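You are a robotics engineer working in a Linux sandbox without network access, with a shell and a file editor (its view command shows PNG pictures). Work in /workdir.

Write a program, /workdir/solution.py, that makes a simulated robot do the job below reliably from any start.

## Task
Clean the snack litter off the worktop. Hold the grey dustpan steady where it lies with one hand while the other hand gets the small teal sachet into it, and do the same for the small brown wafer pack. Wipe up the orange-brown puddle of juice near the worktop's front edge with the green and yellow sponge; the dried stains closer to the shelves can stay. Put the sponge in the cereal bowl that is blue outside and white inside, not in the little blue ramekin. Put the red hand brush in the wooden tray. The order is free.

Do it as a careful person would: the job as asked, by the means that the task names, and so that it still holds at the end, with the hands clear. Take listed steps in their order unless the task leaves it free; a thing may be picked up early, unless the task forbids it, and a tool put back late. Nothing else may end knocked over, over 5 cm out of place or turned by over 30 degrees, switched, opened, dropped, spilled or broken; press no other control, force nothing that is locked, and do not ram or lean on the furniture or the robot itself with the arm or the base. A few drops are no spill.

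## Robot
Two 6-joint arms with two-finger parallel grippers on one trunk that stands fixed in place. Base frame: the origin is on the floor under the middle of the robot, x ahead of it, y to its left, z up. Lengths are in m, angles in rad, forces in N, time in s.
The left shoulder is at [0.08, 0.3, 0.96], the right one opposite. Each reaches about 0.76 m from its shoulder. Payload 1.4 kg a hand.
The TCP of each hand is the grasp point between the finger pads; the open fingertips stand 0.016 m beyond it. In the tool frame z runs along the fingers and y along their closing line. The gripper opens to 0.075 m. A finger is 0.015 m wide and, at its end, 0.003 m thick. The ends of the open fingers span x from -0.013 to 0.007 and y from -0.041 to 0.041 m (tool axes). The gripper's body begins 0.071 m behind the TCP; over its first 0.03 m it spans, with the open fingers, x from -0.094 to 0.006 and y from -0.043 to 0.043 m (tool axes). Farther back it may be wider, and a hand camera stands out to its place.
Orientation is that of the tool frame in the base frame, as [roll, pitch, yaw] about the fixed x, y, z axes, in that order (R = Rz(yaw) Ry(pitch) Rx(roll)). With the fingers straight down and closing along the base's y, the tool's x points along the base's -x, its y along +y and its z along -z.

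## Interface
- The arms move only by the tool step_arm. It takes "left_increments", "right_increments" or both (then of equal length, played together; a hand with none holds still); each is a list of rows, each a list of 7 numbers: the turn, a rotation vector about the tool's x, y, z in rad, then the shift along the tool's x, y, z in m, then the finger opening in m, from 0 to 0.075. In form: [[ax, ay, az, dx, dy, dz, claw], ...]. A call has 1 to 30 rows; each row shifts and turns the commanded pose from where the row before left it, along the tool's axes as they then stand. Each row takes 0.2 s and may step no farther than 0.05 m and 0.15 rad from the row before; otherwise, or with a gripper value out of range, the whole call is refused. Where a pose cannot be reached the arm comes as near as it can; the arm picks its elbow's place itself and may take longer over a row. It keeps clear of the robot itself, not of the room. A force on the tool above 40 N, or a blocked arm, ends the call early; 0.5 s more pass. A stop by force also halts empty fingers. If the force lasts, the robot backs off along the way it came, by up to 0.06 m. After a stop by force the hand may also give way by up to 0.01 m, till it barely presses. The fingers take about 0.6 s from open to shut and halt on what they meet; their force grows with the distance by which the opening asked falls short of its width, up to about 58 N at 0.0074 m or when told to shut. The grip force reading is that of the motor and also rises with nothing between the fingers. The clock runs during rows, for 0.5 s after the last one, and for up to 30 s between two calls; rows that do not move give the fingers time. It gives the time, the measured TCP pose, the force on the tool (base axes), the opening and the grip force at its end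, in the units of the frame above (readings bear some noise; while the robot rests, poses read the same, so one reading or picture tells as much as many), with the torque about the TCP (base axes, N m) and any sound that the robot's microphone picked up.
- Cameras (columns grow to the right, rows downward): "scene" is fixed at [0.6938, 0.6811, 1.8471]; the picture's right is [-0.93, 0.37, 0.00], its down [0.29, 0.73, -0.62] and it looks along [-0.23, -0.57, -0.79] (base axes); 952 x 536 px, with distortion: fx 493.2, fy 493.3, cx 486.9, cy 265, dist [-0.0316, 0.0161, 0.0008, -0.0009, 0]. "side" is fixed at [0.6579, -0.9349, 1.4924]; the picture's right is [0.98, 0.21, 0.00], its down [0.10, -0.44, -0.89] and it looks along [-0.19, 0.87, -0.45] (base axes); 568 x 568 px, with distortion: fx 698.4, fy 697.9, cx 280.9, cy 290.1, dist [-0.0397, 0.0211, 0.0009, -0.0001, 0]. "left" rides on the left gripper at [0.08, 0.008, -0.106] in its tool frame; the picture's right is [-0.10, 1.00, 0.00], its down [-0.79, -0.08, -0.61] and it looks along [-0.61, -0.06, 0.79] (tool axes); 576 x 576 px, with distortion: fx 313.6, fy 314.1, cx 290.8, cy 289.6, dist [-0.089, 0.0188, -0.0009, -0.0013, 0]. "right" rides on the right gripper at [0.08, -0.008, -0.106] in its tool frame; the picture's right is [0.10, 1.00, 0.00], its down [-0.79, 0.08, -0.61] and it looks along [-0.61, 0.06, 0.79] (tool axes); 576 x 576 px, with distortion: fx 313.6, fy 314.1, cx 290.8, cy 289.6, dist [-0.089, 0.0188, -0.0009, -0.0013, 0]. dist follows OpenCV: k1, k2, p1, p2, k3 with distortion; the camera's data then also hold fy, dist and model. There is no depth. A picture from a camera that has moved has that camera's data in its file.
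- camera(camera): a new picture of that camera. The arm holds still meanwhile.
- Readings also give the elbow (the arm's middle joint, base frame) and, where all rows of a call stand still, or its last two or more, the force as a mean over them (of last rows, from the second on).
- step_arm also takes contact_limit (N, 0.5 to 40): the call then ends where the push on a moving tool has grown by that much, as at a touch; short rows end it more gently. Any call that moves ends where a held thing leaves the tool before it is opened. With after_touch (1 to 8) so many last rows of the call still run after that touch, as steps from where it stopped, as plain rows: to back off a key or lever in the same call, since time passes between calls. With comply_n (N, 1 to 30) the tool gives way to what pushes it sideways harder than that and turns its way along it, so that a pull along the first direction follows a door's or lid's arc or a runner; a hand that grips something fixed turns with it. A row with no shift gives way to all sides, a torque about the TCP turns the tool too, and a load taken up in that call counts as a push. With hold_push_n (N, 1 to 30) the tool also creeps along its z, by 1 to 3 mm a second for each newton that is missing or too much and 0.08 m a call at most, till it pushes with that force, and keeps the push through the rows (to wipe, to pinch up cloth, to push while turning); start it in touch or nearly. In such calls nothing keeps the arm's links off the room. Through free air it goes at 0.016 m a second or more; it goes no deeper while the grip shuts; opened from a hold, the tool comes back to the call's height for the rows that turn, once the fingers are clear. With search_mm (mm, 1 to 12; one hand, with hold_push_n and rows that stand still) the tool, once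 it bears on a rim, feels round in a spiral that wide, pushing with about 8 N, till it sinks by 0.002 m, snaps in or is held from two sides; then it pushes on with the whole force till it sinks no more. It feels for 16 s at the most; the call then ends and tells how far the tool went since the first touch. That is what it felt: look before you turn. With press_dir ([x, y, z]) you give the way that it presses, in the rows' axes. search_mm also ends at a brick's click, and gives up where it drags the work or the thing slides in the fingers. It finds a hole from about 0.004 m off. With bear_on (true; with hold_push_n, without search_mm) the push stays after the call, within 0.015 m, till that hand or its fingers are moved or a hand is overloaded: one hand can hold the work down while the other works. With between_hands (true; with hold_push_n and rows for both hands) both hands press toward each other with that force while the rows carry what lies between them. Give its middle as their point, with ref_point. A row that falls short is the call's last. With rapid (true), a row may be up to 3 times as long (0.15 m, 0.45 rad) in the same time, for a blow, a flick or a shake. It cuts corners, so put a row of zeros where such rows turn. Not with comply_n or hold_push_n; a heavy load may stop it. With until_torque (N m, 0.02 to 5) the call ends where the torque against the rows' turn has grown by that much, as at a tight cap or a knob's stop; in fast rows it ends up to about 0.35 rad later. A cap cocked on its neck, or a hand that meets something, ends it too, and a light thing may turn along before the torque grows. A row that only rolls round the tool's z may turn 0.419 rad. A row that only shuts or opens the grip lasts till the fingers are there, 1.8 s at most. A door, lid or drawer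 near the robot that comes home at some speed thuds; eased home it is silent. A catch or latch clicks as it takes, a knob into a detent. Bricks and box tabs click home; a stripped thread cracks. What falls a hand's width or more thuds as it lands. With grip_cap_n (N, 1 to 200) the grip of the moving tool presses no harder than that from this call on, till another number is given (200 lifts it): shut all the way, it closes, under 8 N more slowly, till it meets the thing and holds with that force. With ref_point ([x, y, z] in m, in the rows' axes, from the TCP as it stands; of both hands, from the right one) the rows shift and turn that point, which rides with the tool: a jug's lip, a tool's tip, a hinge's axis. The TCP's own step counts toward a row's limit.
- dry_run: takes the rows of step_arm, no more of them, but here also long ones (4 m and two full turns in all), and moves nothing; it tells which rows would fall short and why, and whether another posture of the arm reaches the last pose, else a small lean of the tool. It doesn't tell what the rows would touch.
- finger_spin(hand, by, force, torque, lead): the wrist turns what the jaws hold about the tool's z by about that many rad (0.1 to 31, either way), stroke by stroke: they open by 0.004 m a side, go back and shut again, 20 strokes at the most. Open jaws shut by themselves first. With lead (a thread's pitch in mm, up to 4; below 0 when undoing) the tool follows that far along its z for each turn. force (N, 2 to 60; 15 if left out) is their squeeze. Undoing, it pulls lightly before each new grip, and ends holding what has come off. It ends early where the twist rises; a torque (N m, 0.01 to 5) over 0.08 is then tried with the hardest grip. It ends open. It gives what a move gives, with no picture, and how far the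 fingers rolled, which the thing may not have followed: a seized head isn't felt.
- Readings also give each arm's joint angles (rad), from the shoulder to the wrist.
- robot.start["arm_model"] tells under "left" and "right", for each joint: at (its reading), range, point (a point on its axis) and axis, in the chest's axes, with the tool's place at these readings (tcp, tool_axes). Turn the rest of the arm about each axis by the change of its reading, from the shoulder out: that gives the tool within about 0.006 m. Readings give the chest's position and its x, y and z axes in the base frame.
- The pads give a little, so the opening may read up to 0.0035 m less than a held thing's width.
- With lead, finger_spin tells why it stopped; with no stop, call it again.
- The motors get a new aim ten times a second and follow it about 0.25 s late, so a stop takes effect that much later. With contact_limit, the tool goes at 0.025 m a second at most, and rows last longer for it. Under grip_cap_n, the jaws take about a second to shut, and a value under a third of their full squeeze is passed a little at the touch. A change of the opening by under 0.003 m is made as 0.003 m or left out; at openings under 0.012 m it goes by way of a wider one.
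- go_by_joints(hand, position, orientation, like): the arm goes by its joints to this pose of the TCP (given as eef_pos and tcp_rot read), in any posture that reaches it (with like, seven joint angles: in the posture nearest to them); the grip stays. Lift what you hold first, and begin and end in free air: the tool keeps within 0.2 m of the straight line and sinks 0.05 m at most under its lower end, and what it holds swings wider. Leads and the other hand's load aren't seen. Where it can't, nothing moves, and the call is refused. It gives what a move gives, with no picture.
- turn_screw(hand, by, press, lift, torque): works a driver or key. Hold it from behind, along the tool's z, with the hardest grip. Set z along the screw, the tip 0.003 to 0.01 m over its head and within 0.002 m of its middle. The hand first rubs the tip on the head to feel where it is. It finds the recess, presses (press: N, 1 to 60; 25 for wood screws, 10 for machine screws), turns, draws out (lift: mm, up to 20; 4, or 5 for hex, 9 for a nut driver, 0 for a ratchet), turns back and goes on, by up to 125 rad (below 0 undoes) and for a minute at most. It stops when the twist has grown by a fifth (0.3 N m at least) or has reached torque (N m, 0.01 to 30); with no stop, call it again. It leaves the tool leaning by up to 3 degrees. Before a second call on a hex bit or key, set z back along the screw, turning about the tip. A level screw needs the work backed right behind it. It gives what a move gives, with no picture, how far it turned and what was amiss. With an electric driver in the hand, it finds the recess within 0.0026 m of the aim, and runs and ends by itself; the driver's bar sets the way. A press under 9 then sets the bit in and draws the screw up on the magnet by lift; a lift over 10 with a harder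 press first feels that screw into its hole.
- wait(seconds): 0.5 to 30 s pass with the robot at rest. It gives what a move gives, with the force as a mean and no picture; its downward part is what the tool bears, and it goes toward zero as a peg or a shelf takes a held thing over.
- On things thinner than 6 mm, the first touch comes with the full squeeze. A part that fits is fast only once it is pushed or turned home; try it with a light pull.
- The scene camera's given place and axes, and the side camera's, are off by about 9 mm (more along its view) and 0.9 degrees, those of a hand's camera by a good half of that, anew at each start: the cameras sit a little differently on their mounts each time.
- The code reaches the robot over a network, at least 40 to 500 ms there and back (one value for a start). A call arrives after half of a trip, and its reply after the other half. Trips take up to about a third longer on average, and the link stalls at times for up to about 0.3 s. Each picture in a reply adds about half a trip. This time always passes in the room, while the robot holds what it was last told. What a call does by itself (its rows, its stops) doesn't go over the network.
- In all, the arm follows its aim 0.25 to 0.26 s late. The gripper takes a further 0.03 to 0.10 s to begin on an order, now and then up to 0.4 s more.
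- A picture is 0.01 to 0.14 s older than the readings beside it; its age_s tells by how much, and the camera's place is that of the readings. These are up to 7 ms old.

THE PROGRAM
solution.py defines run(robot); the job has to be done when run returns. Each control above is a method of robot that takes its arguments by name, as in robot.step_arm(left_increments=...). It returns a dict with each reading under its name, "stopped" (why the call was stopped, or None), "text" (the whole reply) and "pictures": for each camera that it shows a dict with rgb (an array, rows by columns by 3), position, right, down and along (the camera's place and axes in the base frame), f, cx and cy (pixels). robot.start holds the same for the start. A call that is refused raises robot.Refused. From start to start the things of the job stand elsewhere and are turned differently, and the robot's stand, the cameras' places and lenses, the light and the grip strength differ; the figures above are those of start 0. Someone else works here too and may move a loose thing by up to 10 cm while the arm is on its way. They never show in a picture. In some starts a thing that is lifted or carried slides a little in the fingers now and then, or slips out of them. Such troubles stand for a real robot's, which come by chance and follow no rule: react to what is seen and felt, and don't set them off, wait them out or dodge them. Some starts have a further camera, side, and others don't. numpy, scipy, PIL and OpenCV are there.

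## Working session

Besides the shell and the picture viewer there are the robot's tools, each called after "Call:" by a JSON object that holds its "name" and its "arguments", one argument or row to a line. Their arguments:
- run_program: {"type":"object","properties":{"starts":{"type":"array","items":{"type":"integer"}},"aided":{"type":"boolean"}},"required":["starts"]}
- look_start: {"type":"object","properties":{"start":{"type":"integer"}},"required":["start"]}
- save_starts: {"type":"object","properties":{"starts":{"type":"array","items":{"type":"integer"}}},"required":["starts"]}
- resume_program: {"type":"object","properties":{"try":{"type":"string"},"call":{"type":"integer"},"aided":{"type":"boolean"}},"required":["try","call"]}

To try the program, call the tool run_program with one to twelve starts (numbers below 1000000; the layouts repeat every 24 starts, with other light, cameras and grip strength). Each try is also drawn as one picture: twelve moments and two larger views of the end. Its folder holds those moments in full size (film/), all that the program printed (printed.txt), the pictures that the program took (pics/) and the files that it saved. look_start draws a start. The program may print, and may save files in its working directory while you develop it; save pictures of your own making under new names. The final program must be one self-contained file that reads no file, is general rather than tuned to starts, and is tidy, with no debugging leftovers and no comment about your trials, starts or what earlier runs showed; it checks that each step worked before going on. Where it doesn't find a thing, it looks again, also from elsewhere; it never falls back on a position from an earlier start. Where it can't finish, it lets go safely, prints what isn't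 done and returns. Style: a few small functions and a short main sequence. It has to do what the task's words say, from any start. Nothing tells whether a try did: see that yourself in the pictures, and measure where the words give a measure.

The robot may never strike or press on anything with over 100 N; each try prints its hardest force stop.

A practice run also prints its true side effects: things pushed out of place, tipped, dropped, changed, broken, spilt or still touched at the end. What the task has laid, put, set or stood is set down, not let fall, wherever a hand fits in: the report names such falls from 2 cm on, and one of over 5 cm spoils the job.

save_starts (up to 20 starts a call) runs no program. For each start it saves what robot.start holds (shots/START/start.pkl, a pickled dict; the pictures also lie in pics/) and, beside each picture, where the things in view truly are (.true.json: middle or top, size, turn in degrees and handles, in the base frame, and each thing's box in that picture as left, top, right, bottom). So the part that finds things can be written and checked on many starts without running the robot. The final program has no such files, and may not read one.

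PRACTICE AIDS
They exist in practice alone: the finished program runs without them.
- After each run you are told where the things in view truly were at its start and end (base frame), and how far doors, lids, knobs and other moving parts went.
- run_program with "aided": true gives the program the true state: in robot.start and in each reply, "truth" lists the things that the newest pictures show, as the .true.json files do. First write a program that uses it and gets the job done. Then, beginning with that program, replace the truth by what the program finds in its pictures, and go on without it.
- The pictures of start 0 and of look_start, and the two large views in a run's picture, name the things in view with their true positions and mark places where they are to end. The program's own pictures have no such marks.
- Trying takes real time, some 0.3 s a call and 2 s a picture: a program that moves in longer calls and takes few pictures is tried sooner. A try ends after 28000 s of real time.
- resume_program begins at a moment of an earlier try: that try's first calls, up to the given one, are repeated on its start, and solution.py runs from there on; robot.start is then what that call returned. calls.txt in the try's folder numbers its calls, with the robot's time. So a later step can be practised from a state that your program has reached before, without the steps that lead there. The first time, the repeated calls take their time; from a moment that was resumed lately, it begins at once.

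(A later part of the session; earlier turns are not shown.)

```bash
cd /workdir && ls && wc -l src/*.py && cat runs/012_start0/trace.txt | head -150 && ls runs/012_start0
```

```text
main.py
part1.py
part2.py
pics
runs
shots
solution.py
src
start0
tools
view
   45 src/a_base.py
  128 src/b_arm.py
  127 src/c_cam.py
  165 src/d_things.py
   78 src/e_scene.py
  115 src/f_plan.py
  117 src/g_job.py
  775 total
26 survey  tray[586, -335] stpan[547, 47] brush[508, -138]  bowl[659, 384] mekin[530, 761] ponge[463, 439] achet[442, 210]  pack[765, 252] [810]
30 see hand brush  [507, -136, 919] d [-1, 2] y1 q0.60/0.61 
34 settle r p30 h-4 l0 err [1, 0, 0] aim [1, 0, -5] F [1.0, 1.0, 2.0]
36 settle r p30 h-4 l0 err [0, 0, -1] aim [0, -1, -7] F [1.0, 2.0, 2.0]
37 grip r (0.0, 40) 36 34.7
40 see wooden tray  [586, -336, 911] d [0, 0] y0 q0.63/0.63 
44 settle r p30 h-34 l-0 err [0, 1, 0] aim [5, -1, 19] F [6.0, 0.0, 0.0]
46 settle r p30 h-34 l-0 err [0, 0, 1] aim [6, -3, 17] F [-2.0, 1.0, -4.0]
47 grip r (0.062,) 62 0.0
52 see hand brush  [586, -336, 931] d [0, 0] y-0 q0.62/0.62 
56 see dustpan  [553, 52, 912] d [6, 5] y0 q0.16/0.20 
61 settle r p55 h0 l0 err [0, 0, -3] aim [2, -1, -4] F [-2.0, -1.0, -1.0]
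63 settle r p55 h0 l0 err [1, 0, -1] aim [1, -2, -8] F [-0.0, -1.0, 2.0]
64 grip r (0.0, 15) 22 12.7
68 see teal sachet  [438, 211, 913] d [-4, 1] y6 q0.43/0.56 
73 settle l p60 h-77 l0 err [0, -1, 2] aim [2, -1, 1] F [-5.0, -2.0, -2.0]
   w 76 shift mint  rel [0, 1, -20] foot [0.88, 0.946] tilt 0 yaw -101.0 size [0.032, 0.018, 0.066]
77 settle l p60 h-77 l0 err [0, 0, 0] aim [0, -1, -4] F [2.0, 1.0, 3.0]
78 grip l (0.0, 4) 2 5.2
   w 80 grip mint  rel [-3, 3, -11] foot None tilt None yaw None size None
   w 83 shift mint  rel [-3, 3, -11] foot None tilt None yaw None size None
88 settle l p60 h-77 l-1 err [0, 0, 2] aim [1, -1, 11] F [14.0, -4.0, 2.0]
   w 91 shift mint  rel [2, 7, -13] foot None tilt None yaw None size None
92 settle l p60 h-77 l-1 err [-1, 0, 7] aim [1, -1, 7] F [-11.0, 4.0, -2.0]
93 grip l (0.055,) 55 0.1
   w 95 grip mint  rel [0, 6, -18] foot None tilt None yaw None size None
   w 98 shift mint  rel [-1, 6, -69] foot None tilt None yaw None size None
104 see teal sachet  [588, -4, 916] d [-5, 3] y12 q0.09/0.32 
108 see wafer pack  [764, 252, 927] d [0, 0] y16 q0.43/0.44 
111 settle l p70 h-2 l0 err [-1, -1, 0] aim [1, 0, -2] F [-1.0, -0.0, 0.0]
   w 114 shift wafer rel [-7, 6, -32] foot [0.88, 0.974] tilt 0 yaw -99.0 size [0.036, 0.024, 0.094]
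115 settle l p70 h-2 l0 err [0, 0, 0] aim [1, 1, -11] F [6.0, 0.0, 2.0]
116 grip l (0.0, 4) 2 8.7
   w 118 grip wafer rel [-12, 4, -24] foot None tilt None yaw None size None
   w 121 shift wafer rel [-12, 5, -26] foot None tilt None yaw None size None
126 settle l p70 h-77 l0 err [0, -1, 8] aim [-1, -3, 13] F [-6.0, -1.0, -2.0]
   w 129 shift wafer rel [-3, 16, -26] foot None tilt None yaw None size None
130 settle l p70 h-77 l0 err [-2, -1, 2] aim [-1, -2, -4] F [-2.0, -0.0, 1.0]
131 grip l (0.065,) 64 0.1
   w 133 grip wafer rel [-6, 15, -22] foot None tilt None yaw None size None
   w 136 shift wafer rel [-6, 15, -56] foot None tilt None yaw None size None
140 see wafer pack  [581, 123, 930] d [-12, 11] y114 q0.11/0.35 
141 grip r (0.06,) 60 0.1
147 see sponge  [462, 440, 896] d [-1, 2] y-0 q0.63/0.66 
150 settle l p40 h-45 l0 err [0, 0, 0] aim [0, -1, -6] F [0.0, 0.0, 2.0]
   w 153 shift spong rel [-5, 1, -5] foot [0.88, 0.912] tilt 0 yaw 135.0 size [0.095, 0.065, 0.032]
153 settle l p40 h-45 l0 err [0, 0, 0] aim [0, -1, -6] F [2.0, 3.0, 1.0]
154 grip l (0.0, 12) 42 7.1
   w 156 grip spong rel [-4, 1, -3] foot [0.88, 0.912] tilt 0 yaw 136.0 size [0.095, 0.065, 0.032]
   w 159 shift spong rel [-5, 2, -7] foot [0.904, 0.938] tilt 1 yaw 136.0 size [0.095, 0.065, 0.032]
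162 settle l p40 h-45 l0 err [0, 0, -1] aim [1, -1, -6] F [-1.0, 1.0, 1.0]
   w 165 shift spong rel [-3, 2, -4] foot [0.88, 0.913] tilt 0 yaw 136.0 size [0.095, 0.065, 0.032]
166 settle l p40 h-45 l0 err [2, -1, 1] aim [0, -2, -7] F [-2.0, 1.0, 3.0]
   w 169 shift spong rel [-4, 3, -3] foot [0.88, 0.912] tilt 0 yaw 136.0 size [0.095, 0.065, 0.032]
177 settle l p40 h-45 l0 err [0, 0, -1] aim [3, -1, -1] F [-1.0, 0.0, -1.0]
   w 180 shift spong rel [-4, 1, -6] foot [0.881, 0.913] tilt 0 yaw 136.0 size [0.095, 0.065, 0.032]
181 settle l p40 h-45 l0 err [3, 0, 2] aim [0, -2, -6] F [-1.0, -0.0, 1.0]
   w 184 shift spong rel [-4, 2, -3] foot [0.88, 0.912] tilt 0 yaw 136.0 size [0.095, 0.065, 0.032]
190 settle l p40 h-45 l0 err [0, 0, 0] aim [0, -1, -6] F [0.0, 2.0, 3.0]
   w 193 shift spong rel [-3, 2, -4] foot [0.881, 0.913] tilt 0 yaw 136.0 size [0.095, 0.065, 0.032]
194 settle l p40 h-45 l0 err [1, 0, 1] aim [0, -1, -8] F [-4.0, -1.0, 2.0]
   w 197 shift spong rel [-5, 3, -1] foot [0.88, 0.912] tilt 0 yaw 136.0 size [0.095, 0.065, 0.032]
202 see cereal bowl  [656, 380, 912] d [-3, -4] y9 q0.37/0.55 
205 settle l p40 h0 l0 err [0, 1, 0] aim [2, 1, 10] F [6.0, 1.0, 1.0]
   w 208 shift spong rel [-3, 3, -6] foot [0.901, 0.937] tilt 2 yaw -179.0 size [0.095, 0.065, 0.032]
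209 settle l p40 h0 l0 err [0, 1, 3] aim [2, 1, 4] F [8.0, 1.0, 2.0]
210 grip l (0.075,) 75 0.1
   w 212 grip spong rel [-6, 4, -1] foot [0.902, 0.939] tilt 3 yaw 179.0 size [0.095, 0.065, 0.032]
   w 215 shift spong rel [-8, 4, -59] foot [0.902, 0.939] tilt 3 yaw 179.0 size [0.095, 0.065, 0.032]
219 see sponge  [657, 380, 918] d [2, 0] y-1 q0.56/0.58 
calls.txt
film
film.png
log.pkl
o030_0brush.jpg
o030_1brush.jpg
o040_0 tray.jpg
o052_0brush.jpg
o052_1brush.jpg
o056_0stpan.jpg
o056_1stpan.jpg
o068_0achet.jpg
o068_1achet.jpg
o104_0achet.jpg
o104_1achet.jpg
o108_0 pack.jpg
o108_1 pack.jpg
o140_0 pack.jpg
o140_1 pack.jpg
o147_0ponge.jpg
o147_1ponge.jpg
o202_0 bowl.jpg
o219_0ponge.jpg
o219_1ponge.jpg
pics
printed.txt
solution.py
trace.txt
w075_shift.jpg
w079_grip.jpg
w082_shift.jpg
w090_shift.jpg
w094_grip.jpg
w097_shift.jpg
w113_shift.jpg
w117_grip.jpg
w120_shift.jpg
w128_shift.jpg
w132_grip.jpg
w135_shift.jpg
w152_shift.jpg
w155_grip.jpg
w158_shift.jpg
w164_shift.jpg
w168_shift.jpg
w179_shift.jpg
w183_shift.jpg
w192_shift.jpg
w196_shift.jpg
w207_shift.jpg
w211_grip.jpg
w214_shift.jpg
```

```bash
cd /workdir && cat src/a_base.py src/b_arm.py src/c_cam.py
```

```text
"""Clears snack litter, a spill, a sponge and a hand brush from a worktop with two arms.

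The hands survey the worktop with their cameras and calibrate themselves on its pattern. Things are found by fitting
their outlines to the pictures; grasps are chosen for reach and clearance; every step is checked and tried again.
"""
import itertools

import cv2
import numpy as np
from scipy.optimize import least_squares, minimize
from scipy.spatial import cKDTree
from scipy.spatial.transform import Rotation as Rot

TOP = 0.88
OPEN = 0.075
UP = np.array([0.0, 0.0, 1.0])
JOINTS = [0, 1, 3, 4, 5, 6]
FINGERTIPS = np.array([[0.006, -0.039, 0.015], [0.006, 0.039, 0.015]])
# x, y, z, heading, pitch and roll of the poses from which each hand views the worktop
SURVEY = {
    "left": [(0.33, 0.50, 1.15, 20, 36, 0), (0.33, 0.30, 1.15, 0, 36, 0), (0.37, 0.10, 1.13, -15, 38, 0),
             (0.54, 0.22, 1.07, -5, 38, 0), (0.45, 0.28, 1.05, 0, 22, 45), (0.43, 0.36, 1.05, 0, 20, -45)],
    "right": [(0.30, -0.38, 1.15, 0, 30, 0), (0.33, -0.18, 1.15, 10, 36, 0), (0.38, 0.0, 1.10, 20, 38, 0),
              (0.42, -0.06, 1.06, 20, 30, -45), (0.44, 0.0, 1.06, 30, 36, 45), (0.54, -0.10, 1.07, 25, 44, 0)],
}


class Failure(Exception):
    """A step of the job cannot be done."""


def turn(vec):
    return Rot.from_rotvec(vec).as_matrix()


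def facing(heading, pitch, roll=0.0):
    """Tool axes with the fingers pitched from straight down toward the heading."""
    return Rot.from_euler("ZYZ", np.stack(np.broadcast_arrays(heading, np.pi - pitch, roll), -1)).as_matrix()


def grid(x, y, step, height=TOP):
    xs, ys = np.meshgrid(np.arange(*x, step), np.arange(*y, step), indexing="ij")
    return np.dstack([xs, ys, np.full_like(xs, height)])


# ---------------------------------------------------------------- arms

class Arm:
    """One arm: its calibrated kinematics and its moves. It keeps track of the joints last aimed at."""

    def __init__(self, robot, side):
        self.robot, self.side, self.reply = robot, side, robot.start
        model, picture = robot.start["arm_model"][side], robot.start["pictures"][side]
        chest = np.array(robot.start["chest position"])
        self.home, limits, self.axes, points = (np.array(model[k])[JOINTS] for k in ("at", "range", "axis", "point"))
        self.low, self.high = limits[:, 0] + [0, 0, 0.12, 0.02, 0.05, 0.05], limits[:, 1] - 0.02
        self.points, self.tcp = points + chest, model["tcp"] + chest
        self.tool = Rot.from_matrix(np.transpose(model["tool_axes"])).as_matrix()
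        lens = np.transpose([picture[k] for k in ("right", "down", "along")])
        self.mount = self.tool.T @ (picture["position"] - self.tcp), Rot.from_matrix(self.tool.T @ lens).as_matrix()
        self.errors, self.mask, self.white = np.zeros(12), None, None
        self.aim, self.claw, self.load = self.joints, OPEN, None

    @property
    def joints(self):
        return np.array(self.reply[self.side + "_joint angles"])[JOINTS]

    @property
    def opening(self):
        return self.reply[self.side + "_opening"]

    def chain(self, q):
        """For rows of joint angles: the tool's places and axes, and the joints' places and axes."""
        q = np.atleast_2d(q)
        rot, shift, points, axes = np.tile(np.eye(3), (len(q), 1, 1)), np.zeros((len(q), 3)), [], []
        for point, axis, angle in zip(self.points, self.axes, (q - self.home).T):
            points.append(rot @ point + shift)
            axes.append(rot @ axis)
            rot = rot @ turn(np.outer(angle, axis))
            shift = points[-1] - rot @ point
        return rot @ self.tcp + shift, rot @ self.tool, np.stack(points, 1), np.stack(axes, 1)

    def links(self, q):
        """Points along the arm from its elbow to its hand, for rows of joint angles."""
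        points = self.chain(q + self.errors[:6])[2][:, 2:]
        return np.hstack([points[:, :-1] + share * np.diff(points, axis=1) for share in np.linspace(0, 1, 6)])

    def pose(self, q=None):
        pos, rot, *_ = self.chain((self.joints if q is None else q) + self.errors[:6])
        return pos[0], rot[0]

    def camera(self, q):
        pos, rot, *_ = self.chain(q + self.errors[:6])
        return pos + rot @ (self.mount[0] + self.errors[6:9]), rot @ turn(self.errors[9:]) @ self.mount[1]

    def solve(self, pos, rot):
        """Joint angles for tool poses, and by how much each falls short."""
        pos, rot = np.reshape(pos, (-1, 3)), np.reshape(rot, (-1, 3, 3))
        q = np.tile([0, 0.5, 1.1, 1.0, 1.57, 0], (len(pos), 1))
        for _ in range(25):
            at, held, points, axes = self.chain(q + self.errors[:6])
            slope = np.dstack([np.cross(axes, at[:, None] - points), 0.2 * axes])
            miss = np.c_[pos - at, 0.2 * Rot.from_matrix(rot @ held.transpose(0, 2, 1)).as_rotvec()]
            pull = (slope @ miss[..., None])[..., 0]
            slope[((q <= self.low) & (pull < 0)) | ((q >= self.high) & (pull > 0))] = 0
            step = np.linalg.solve(slope @ slope.transpose(0, 2, 1) + 1e-4 * np.eye(6), slope @ miss[..., None])
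            q = np.clip(q + np.clip(step[..., 0], -0.4, 0.4), self.low, self.high)
        return q, np.linalg.norm(miss, axis=1)

    def steps(self, path):
        """Turns and shifts along the tool's axes that lead from the present aim through a path of joint angles."""
        pos, rot, *_ = self.chain(np.vstack([self.aim, path]))
        return (Rot.from_matrix(rot[:-1].transpose(0, 2, 1) @ rot[1:]).as_rotvec(),
                np.einsum("nji,nj->ni", rot[:-1], np.diff(pos, axis=0)))

    def play(self, path, **options):
        rows = np.c_[(*self.steps(path), np.full(len(path), self.claw))].tolist()
        for first in range(0, len(rows), 30):
            self.reply = self.robot.step_arm(**{self.side + "_increments": rows[first:first + 30]}, **options)
            if trouble := self.reply["stopped"] or next((v for k, v in self.reply.items() if "out of reach" in k), None):
                self.aim = self.joints
                raise Failure(f"the {self.side} arm was stopped ({trouble})")
        self.aim = path[-1]

    def move(self, *poses, pace=0.035):
        """Goes through tool poses (place, axes) in straight lines, easing into each."""
        here, held = self.pose(self.aim)
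        share, path = np.linspace(0, 1, 41)[1:, None], [self.aim]
        for pos, rot in poses:
            swing = Rot.from_matrix(held.T @ rot).as_rotvec()
            path.extend(self.solve(here + share * (pos - here), held @ turn(share * swing))[0])
            here, held = pos, rot
        turns, shifts = (np.linalg.norm(part, axis=1) for part in self.steps(path))
        rows = np.cumsum(np.maximum(turns / 0.12, shifts / pace))
        marks = np.concatenate([a + (b - a) * (1 - np.cos(np.linspace(0, np.pi, int(1.6 * (b - a)) + 2)[1:])) / 2
                                for a, b in zip(rows[::40], rows[40::40])])
        self.play(np.transpose([np.interp(marks, rows, angles) for angles in np.transpose(path)]))

    def shift(self, by, pace=0.035):
        pos, rot = self.pose(self.aim)
        self.move((pos + by, rot), pace=pace)

    def travel(self, pos, rot, height=TOP + 0.17):
        """Goes to a pose by way of a safe height."""
        here, held = self.pose(self.aim)
        rise = [(np.r_[here[:2], height], held)] if here[2] < height - 0.005 else []
        sink = [(np.r_[pos[:2], height], rot)] if pos[2] < height - 0.005 else []
        self.move(*rise, *sink, (pos, rot))

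    def settle(self, pos, rot, rounds=3):
        """Makes up for the joints' sag and friction near a pose."""
        goal = self.solve(pos, rot)[0]
        for _ in range(rounds):
            off = np.linalg.norm(self.pose()[0] - pos)
            if off > 0.025:
                raise Failure(f"the {self.side} hand is held up on its way")
            if off > 0.0015:
                self.play(self.aim + np.outer([0.5, 1], goal - self.joints))

    def descend(self, pos, rot):
        """Comes straight down to a pose, exactly and gently."""
        self.move((pos + 0.035 * UP, rot), pace=0.02)
        self.settle(pos + 0.035 * UP, rot)
        self.shift(-0.035 * UP, pace=0.008)

    def grip(self, claw, force=200):
        self.claw = claw
        self.play(np.tile(self.aim, (6, 1)), grip_cap_n=force)

    def park(self):
        self.travel(np.array([0.3, 1.35 * self.points[0, 1], TOP + 0.22]), facing(0, 0.45))


# ---------------------------------------------------------------- cameras

class View:
    """A picture from a hand's camera and the place from which it was taken."""

    def __init__(self, arm):
        picture = arm.robot.camera(camera=arm.side)["pictures"][arm.side]
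        self.arm, self.joints, self.rgb = arm, arm.joints, picture["rgb"]
        self.focal = np.array([picture["f"], picture.get("fy", picture["f"])])
        self.centre, self.dist = np.array([picture["cx"], picture["cy"]]), picture.get("dist", np.zeros(5))
        self.hidden, self.votes = arm.mask, {}
        self.place()

    def place(self, play=0.0):
        (self.pos,), (self.rot,) = self.arm.camera(self.joints + play)

    def project(self, points):
        local = (points - self.pos) @ self.rot
        flat = local[..., :2] / np.maximum(local[..., 2:], 0.3 * np.linalg.norm(local, axis=-1, keepdims=True))
        square, (k1, k2, p1, p2, _) = (flat ** 2).sum(-1, keepdims=True), self.dist
        bent = flat * (1 + k1 * square + k2 * square ** 2 + 2 * (flat @ [p2, p1])[..., None]) + square * [p2, p1]
        return bent * self.focal + self.centre

    def rays(self, pixels):
        """Directions of pixels in the camera's axes."""
        bent = (np.reshape(pixels, (-1, 1, 2)) - self.centre) / self.focal
        flat = cv2.undistortPoints(bent, np.eye(3), np.asarray(self.dist, float))[:, 0]
        return np.c_[flat, np.ones(len(flat))]

    def sample(self, image, points):
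        return cv2.remap(image, self.project(points).astype(np.float32), None, cv2.INTER_LINEAR)

    def cover(self, points, border):
        """The mask of the pixels within and just around the outline of some points."""
        mask = cv2.fillConvexPoly(np.zeros(self.rgb.shape[:2], np.uint8), cv2.convexHull(np.int32(self.project(points))), 1)
        return cv2.dilate(mask, np.ones((2 * border + 1,) * 2)) > 0

    def tones(self):
        """Per pixel: log(R/G), log(B/G) and log(G)."""
        red, green, blue = cv2.split(np.log(cv2.GaussianBlur(np.float32(self.rgb), (0, 0), 0.8) + 8))
        return np.dstack([red - green, blue - green, green])


def find_hand(views):
    """The hand is what stays dark in every picture; returns its mask and the pixels of both fingertips."""
    light = cv2.GaussianBlur(np.max([v.rgb.mean(2) for v in views], 0), (0, 0), 0.7)
    dark = cv2.morphologyEx(np.uint8(light < 0.6 * np.median(light[:200])), cv2.MORPH_OPEN, np.ones((2, 2)))
    labels = cv2.connectedComponents(dark)[1]
    rows, cols = np.nonzero(labels == np.bincount(labels[dark > 0]).argmax())
    mask = cv2.fillConvexPoly(np.zeros_like(dark), cv2.convexHull(np.int32(np.c_[cols, rows])), 1)
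    halves = [cols < views[0].centre[0], cols >= views[0].centre[0]]
    tips = [half & (rows <= rows[half].min() + 1) for half in halves]
    return (cv2.dilate(mask, np.ones((9, 9))) > 0,
            np.array([[cols[tip].mean(), rows[tip].min() - 0.5] for tip in tips]))


def worktop_tint(views):
    """log(R/G) and log(B/G) of the bare worktop, which serves as a camera's white."""
    plan = grid((0.4, 0.8), (-0.15, 0.6), 0.01)
    tints = np.vstack([v.sample(v.tones(), plan)[v.sample(np.uint8(~v.hidden), plan) > 0, :2] for v in views])
    return np.median(tints[tints[:, 0] - tints[:, 1] < 0.35], 0)


def speckles(view):
    """Features of the worktop's pattern, found on a top view: their places, camera rays and descriptors."""
    plan = grid((0.3, 0.85), view.pos[1] + np.array([-0.45, 0.45]), 0.001)
    grey = cv2.cvtColor(cv2.blur(view.rgb, (5, 5)), cv2.COLOR_RGB2HSV)[..., 1] < 90
    usable = view.sample(np.uint8(grey & ~view.hidden), plan)
    keys, codes = cv2.SIFT_create(3000, contrastThreshold=0.01).detectAndCompute(
        view.sample(cv2.cvtColor(view.rgb, cv2.COLOR_RGB2GRAY), plan), cv2.erode(usable, np.ones((9, 9))))
    places = plan[0, 0] + 0.001 * np.array([[k.pt[1], k.pt[0], 0] for k in keys]).reshape(-1, 3)
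    return places[:, :2], (places - view.pos) @ view.rot, codes


def pair_up(first, second):
    """Camera rays of the speckles that two views share."""
    if min(len(first[0]), len(second[0])) < 12:
        return []
    found = cv2.BFMatcher().knnMatch(first[2], second[2], k=2)
    i, j = np.array([(a.queryIdx, a.trainIdx) for a, b in found if a.distance < 0.8 * b.distance], int).reshape(-1, 2).T
    near = np.linalg.norm(first[0][i] - second[0][j], axis=1) < 0.12
    i, j = i[near], j[near]
    if len(i) < 12:
        return []
    flat = cv2.findHomography(first[0][i], second[0][j], cv2.RANSAC, 0.0015)[1].ravel() > 0
    return list(zip(first[1][i[flat]], second[1][j[flat]]))[::flat.sum() // 80 + 1] if flat.sum() >= 12 else []


def calibrate(arms, views):
    """Fits joint offsets and camera mounts so that all views agree on the worktop; returns its front edge."""
    own, tips = [[v for v in views if v.arm is arm] for arm in arms], []
    for arm, seen in zip(arms, own):
        arm.mask, pixels = find_hand(seen)
        for view in seen:
            view.hidden = arm.mask
        arm.white = worktop_tint(seen)
        tips.append(seen[0].rays(pixels))
    marks = [speckles(v) for v in views]
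    pairs = [(i, j, *rays) for i, j in itertools.combinations(range(len(views)), 2) for rays in pair_up(marks[i], marks[j])]
    if len(pairs) < 200:
        raise Failure("the worktop's pattern is not seen well enough to calibrate the hands")
    i, j, first, second = map(np.array, zip(*pairs))
    spread = np.array([0.005, 0.008, 0.015, 0.04, 0.04, 0.04, 0.005, 0.005, 0.008, 0.008, 0.008, 0.008])

    def on_worktop(pos, rot):
        rays = np.einsum("nij,nj->ni", rot[i], first)
        return pos[i] + rays * (TOP - pos[i, 2:]) / rays[:, 2:]

    def misfit(x):
        play, cameras, at_tips = 0.002 * x[24:].reshape(-1, 6), [], []
        for arm, errors, seen, tip in zip(arms, spread * x[:24].reshape(2, 12), own, tips):
            arm.errors = errors
            cameras.append(arm.camera(np.array([v.joints + play[views.index(v)] for v in seen])))
            local = (FINGERTIPS - arm.mount[0] - errors[6:9]) @ turn(errors[9:]) @ arm.mount[1]
            at_tips.append(local / local[:, 2:] - tip)
        pos, rot = map(np.concatenate, zip(*cameras))
        local = np.einsum("nji,nj->ni", rot[j], on_worktop(pos, rot) - pos[j])
        apart = local[:, :2] / local[:, 2:] - second[:, :2] / second[:, 2:]
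        return np.r_[np.arcsinh(apart / 0.002).ravel(), np.ravel(at_tips) / 0.002, x]

    best = least_squares(misfit, np.zeros(24 + 6 * len(views)), max_nfev=30, ftol=1e-4).x
    misfit(best)
    for view, play in zip(views, 0.002 * best[24:].reshape(-1, 6)):
        view.place(play)
    return np.percentile(on_worktop(np.array([v.pos for v in views]), np.array([v.rot for v in views]))[:, 0], 0.5)
```

```bash
cd /workdir && cat src/d_things.py src/e_scene.py
```

```text
# ---------------------------------------------------------------- things

# hue range (degrees) and chroma range in the plane of log(R/G) and log(B/G), with the worktop as white
COLOURS = {"red": (-20, 12, 0.6, 9), "brown": (-75, -15, 0.3, 9), "juice": (-70, -40, 0.1, 0.7),
           "wood": (-85, -50, 0.25, 9), "sponge": (-160, -75, 0.35, 9), "teal": (150, 205, 0.06, 9),
           "blue": (75, 120, 0.1, 0.4), "cobalt": (115, 150, 0.4, 9), "grey": (90, 175, 0.018, 0.1),
           "dark": (0, 360, 0, 0.2)}


def slab(*sections):
    """Top and bottom outline of a body given by sections (x, half width, bottom, top) in mm."""
    x, half, low, high = np.transpose(sections) / 1000
    return [np.c_[np.r_[x, x[::-1]], np.r_[half, -half[::-1]], np.r_[z, z[::-1]]] for z in (high, low)]


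def ovals(*levels):
    """Outlines of a round body given by levels (half length, half width, height) in mm."""
    angle = np.linspace(0, 2 * np.pi, 16, endpoint=False)
    return [np.c_[a * np.cos(angle), b * np.sin(angle), np.full(16, z)] / 1000 for a, b, z in levels]


class Shape:
    """A thing's form: convex parts with their colours, the ways it can lie, and how it is gripped or filled.

    grips: a point, the axis that the fingers close along, their opening and a cost. squeeze: the grip force.
    pitch: the hand's best pitch.
    hollow: its middle, its half size and the height of its floor. spots: where things are put in it. All in mm.
    """

    def __init__(self, name, parts, rolls=(0,), grips=(), squeeze=0, pitch=30, hollow=None, spots=()):
        points = np.vstack([np.linspace(a, b, int(np.linalg.norm(b - a) / 0.006) + 1, endpoint=False)
                            for _, rings in parts for ring in rings for a, b in zip(ring, np.roll(ring, 1, 0))])
        middle = (points.min(0) + points.max(0)) / 2
        self.name, self.size, self.points, self.squeeze = name, np.ptp(points, axis=0), points - middle, squeeze
        self.parts = [(colour, [ring - middle for ring in rings]) for colour, rings in parts]
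        self.colour, self.core = next((colour, np.vstack(rings).mean(0)) for colour, rings in self.parts if colour)
        self.grips = [(np.divide(point, 1000) - middle, axis, gap / 1000, cost) for point, axis, gap, cost in grips]
        self.pitch = np.radians(pitch)
        self.hollow, self.spots = hollow and np.divide(hollow, 1000), [np.r_[spot, 0] / 1000 for spot in spots]
        self.poses = [Rot.from_euler("xz", [roll, yaw], degrees=True).as_matrix()
                      for roll in rolls for yaw in range(0, 360, 30)]


TRAY = Shape("wooden tray",
             [("wood", slab((-230, 155, 0, 41), (230, 155, 0, 41)))] +
             [("wood", slab((x - 5, 78, 0, 62), (x + 5, 78, 0, 62))) for x in (-225, 225)],
             hollow=(0, 0, 215, 140, 12), spots=[(0, 0)])
PAN = Shape("dustpan",
            [("grey", slab((-49, 121, 0, 46), (13, 121, 0, 41), (130, 121, 0, 4))),
             ("grey", slab((-171, 7, 50, 62), (-150, 13, 46, 64), (-49, 10, 30, 46))),
             ("dark", slab((135, 121, 0, 3), (170, 121, 0, 1)))],
            grips=[((-130, 0, 51), 1, 60, 0), ((-90, 0, 45), 1, 60, 1)] +
                  [((x, y, 32), 1, 40, 2) for x in (-15, 10) for y in (-120, 120)],
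            squeeze=15, pitch=65, hollow=(40, 0, 90, 118, 3), spots=list(itertools.product((-5, 40), (-60, 0, 60))))
BRUSH = Shape("hand brush",
              [(None, slab((-35, 17, 0, 40), (142, 14, 0, 40))),
               ("red", slab((-33, 17, 44, 60), (90, 17, 44, 60), (140, 12, 44, 58))),
               ("red", slab((-142, 6, 62, 74), (-125, 11, 58, 78), (5, 11, 50, 64)))],
              rolls=(0, 90, -90), grips=[((25, 0, 50), 1, 62, 0), ((-45, 0, 62), 2, 50, 0)], squeeze=40)
BOWL = Shape("cereal bowl",
             [("blue", ovals((75, 75, 68), (68, 68, 42), (53, 53, 18), (32, 32, 3))), (None, ovals((75, 75, 68)))],
             hollow=(0, 0, 50, 50, 22), spots=[(0, 0)])
RAMEKIN = Shape("ramekin", [("cobalt", ovals((44, 44, 46), (42, 42, 0))), (None, ovals((44, 44, 46)))])
SPONGE = Shape("sponge", [("sponge", slab((-46, 28, 0, 31), (-42, 31, 0, 31), (42, 31, 0, 31), (46, 28, 0, 31)))],
               rolls=(0, 90), grips=[((0, 0, 16), 1, 75, 0), ((0, 0, 16), 2, 65, 0)], squeeze=12)
SACHET = Shape("teal sachet", [(None, ovals((15, 8, 30), (14, 9, 0))), ("teal", ovals((16, 1, 66), (15, 8, 30)))],
               rolls=(0, 90), squeeze=4,
               grips=[((0, 0, 30), 1, 55, 0), ((0, 0, 30), 0, 65, 1), ((0, 0, 48), 1, 55, 3)])
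WAFER = Shape("wafer pack", [("brown", ovals((18, 1, 94), (17, 11, 45), (15, 12, 0)))],
              rolls=(0, 90), squeeze=4,
              grips=[((0, 0, z), axis, 55 if axis else 65, z / 20 - axis) for z in (48, 70) for axis in (0, 1)])
SHAPES = [TRAY, PAN, BRUSH, BOWL, RAMEKIN, SPONGE, SACHET, WAFER]


def evidence(view, colour):
    """Per pixel: up to 1 where it shows the colour, below 0 where it does not, and 0 where it is hidden."""
    if colour not in view.votes:
        tones = view.tones()
        a, b = cv2.split(cv2.blur(np.float32(tones[..., :2] - view.arm.white), (3, 3) if colour == "grey" else (1, 1)))
        chroma, (first, last, least, most) = np.hypot(a, b), COLOURS[colour]
        fits = ((np.degrees(np.arctan2(b, a)) - first) % 360 < last - first) & (chroma < most)
        strength = 2 * (chroma / least - 1) if least else 5 * (np.median(tones[:240, :, 2]) - 0.45 - tones[..., 2])
        vote = np.where(fits, np.clip(strength, -0.4, 1), np.where(chroma > 0.25, -0.2, -0.4))
        view.votes[colour] = np.float32(vote * ~view.hidden)
    return view.votes[colour]


class Thing:
    """A shape at a place."""

    def __init__(self, shape, pos, rot):
        self.shape, self.pos, self.rot = shape, pos, rot

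    def world(self, points):
        return points @ self.rot.T + self.pos

    @property
    def points(self):
        return self.world(self.shape.points)

    def resting(self, floor):
        """The same thing, raised or lowered onto a floor."""
        return Thing(self.shape, self.pos + (floor - self.points[:, 2].min()) * UP, self.rot)

    def holds(self, point):
        return bool((np.abs((point - self.pos) @ self.rot[:, :2] - self.shape.hollow[:2]) < self.shape.hollow[2:4]).all())

    def outline(self, view, border=6):
        """The picture's window around the thing, and in it each pixel's part (counted from 1)."""
        parts = [view.project(self.world(np.vstack(rings))) for _, rings in self.shape.parts]
        span = np.vstack(parts)
        low, high = np.clip([span.min(0) - border, span.max(0) + border], 0, view.rgb.shape[1::-1]).astype(int)
        labels = np.zeros((high - low)[::-1], np.uint8)
        for label, part in enumerate(parts if labels.size else [], 1):
            cv2.fillConvexPoly(labels, cv2.convexHull(np.int32(16 * (part - low))), label, shift=4)
        return np.s_[low[1]:high[1], low[0]:high[0]], labels

    def match(self, view):
        """The votes for the thing's colours within its outline, less those just outside, and the pixels in view."""
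        window, labels = self.outline(view)
        if not labels.size:
            return np.zeros(2)
        votes = np.concatenate([evidence(view, colour)[window][labels == label]
                                for label, (colour, _) in enumerate(self.shape.parts, 1) if colour])
        around = evidence(view, self.shape.colour)[window][cv2.dilate(labels, np.ones((11, 11))) > 255 * (labels > 0)]
        return np.array([votes.sum() - 0.5 * around[around > 0].sum(), np.count_nonzero(votes)])

    def quality(self, views):
        """The mean vote over the views; drawn toward 0 where little of the thing is in view."""
        score, area = sum(self.match(v) * (np.linalg.norm(self.pos - v.pos) / v.focal[0]) ** 2 for v in views)
        return score / (area + 0.1 * len(views) * np.sort(self.shape.size)[1:].prod())


def refine(thing, views, drag=0.0):
    """Shifts and turns a thing on its support until its outline fits the views best; drag is the cost of a metre."""
    lever = thing.shape.size.max() / 2
    weights = np.array([np.linalg.norm(thing.pos - v.pos) ** 2 for v in views])
    weights /= 1 + weights @ [thing.match(v)[1] for v in views]

    def moved(x):
        return Thing(thing.shape, thing.pos + [x[0], x[1], 0], turn(x[2] / lever * UP) @ thing.rot)

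    def misfit(x):
        return drag * np.linalg.norm(x) - weights @ [moved(x).match(v)[0] for v in views]

    options = {"initial_simplex": np.r_[np.zeros((1, 3)), 0.25 * lever * np.eye(3)], "xatol": 3e-4, "fatol": 1}
    return moved(minimize(misfit, np.zeros(3), method="Nelder-Mead", options=options).x)


def search(shape, views, plan, floor):
    """The best fit of a shape within a grid of places; floor(point) tells the height of the support."""
    votes = sum(v.sample(np.maximum(evidence(v, shape.colour), 0), plan + share * shape.size[2] * UP)
                for v in views for share in (0.2, 0.5, 0.8))
    votes = cv2.GaussianBlur(votes, (0, 0), shape.size[:2].mean() / 0.02)
    peaks = np.flatnonzero((votes == cv2.dilate(votes, np.ones((9, 9)))) & (votes > 0.2 * votes.max()))
    spots = plan.reshape(-1, 3)[peaks[np.argsort(-votes.ravel()[peaks])[:5]]]
    seeds = [Thing(shape, spot - rot @ shape.core, rot).resting(floor(spot))
             for spot in spots for rot in shape.poses]
    best = {}
    for seed in sorted(seeds, key=lambda seed: -seed.quality(views)):
        best.setdefault((*np.round(seed.pos, 2), *np.round(np.abs(seed.rot[0]), 1)), seed)
    fits = [refine(seed, views) for seed in list(best.values())[:5]]
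    return max(fits, key=lambda thing: thing.quality(views), default=None)


# ---------------------------------------------------------------- what is known of the worktop

def find_juice(views, plan):
    """The patches of a grid that have the juice's colour in most views, each as an array of places."""
    seen = sum(v.sample(np.float32(~v.hidden), plan) for v in views)
    wet = sum(v.sample(np.float32(evidence(v, "juice") > 0), plan) for v in views)
    count, labels = cv2.connectedComponents(cv2.morphologyEx(np.uint8(wet > 0.6 * seen + 0.1), cv2.MORPH_OPEN, np.ones((2, 2))))
    return [plan[labels == label] for label in range(1, count)]


def around(pos, reach, step):
    return grid(pos[0] + np.array([-reach, reach]), pos[1] + np.array([-reach, reach]), step)


class Scene:
    """Both arms, the things as last seen, and the puddle."""

    def __init__(self, robot):
        self.arms = self.left, self.right = Arm(robot, "left"), Arm(robot, "right")
        self.things, self.juice, self.edge = {}, [], None

    def __getitem__(self, shape):
        if shape not in self.things:
            raise Failure(f"the {shape.name} is not to be seen")
        return self.things[shape]

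    def floor(self, point):
        return TOP + max([t.shape.hollow[4] for t in self.things.values() if t.shape.spots and t.holds(point)], default=0)

    def look(self, arm):
        view = View(arm)
        if arm.load:
            pos, rot = arm.pose()
            view.hidden = view.hidden | view.cover(pos + arm.load.points @ rot.T, 20)
        return view

    def search(self, shape, views, plan, least):
        """The shape's best fit within a grid of places, if it is of a least quality."""
        if shape is WAFER:
            also_brown = [self.things[other].points for other in (TRAY, BRUSH) if other in self.things] + self.juice
            for view, points in itertools.product(views, also_brown):
                votes = evidence(view, "brown")
                votes[view.cover(points, 5) & (votes > 0)] = -0.1
        thing = search(shape, views, plan, self.floor)
        return thing if thing and thing.quality(views) > least else None

    def survey(self):
        """Views the whole worktop with both hands and finds everything anew."""
        views = []
        for arm in self.arms:
            for x, y, z, *angles in SURVEY[arm.side]:
                arm.travel(np.array([x, y, z]), facing(*np.radians(angles)))
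                views.append(View(arm))
            arm.park()
        self.edge = self.edge or calibrate(self.arms, views)
        self.interpret(views)

    def interpret(self, views):
        patches = find_juice(views, grid((self.edge - 0.02, self.edge + 0.22), (-0.1, 0.7), 0.002))
        puddles = [p for p in patches if len(p) > 200 and p[:, 0].mean() > self.edge + 0.025]
        self.juice = self.juice or sorted(puddles, key=len)[-1:]
        self.things = {}
        for shape in SHAPES:
            plan = grid((self.edge - 0.02, self.edge + 0.47), (-0.7, 0.25) if shape in SHAPES[:3] else (-0.2, 0.75), 0.005)
            if thing := self.search(shape, views, plan, -0.1):
                self.things[shape] = thing

    def update(self, shape, views):
        """Finds a thing again near where it was; it stays as it lay unless another fit is clearly better."""
        found = self.search(shape, views, around(self[shape].pos, 0.16, 0.004), 0.1)
        same = refine(self[shape], views, drag=2)
        if same.quality(views) > (0.8 * found.quality(views) if found else 0.1):
            found = same
        if found is None:
            raise Failure(f"the {shape.name} is not where it was")
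        self.things[shape] = found
```

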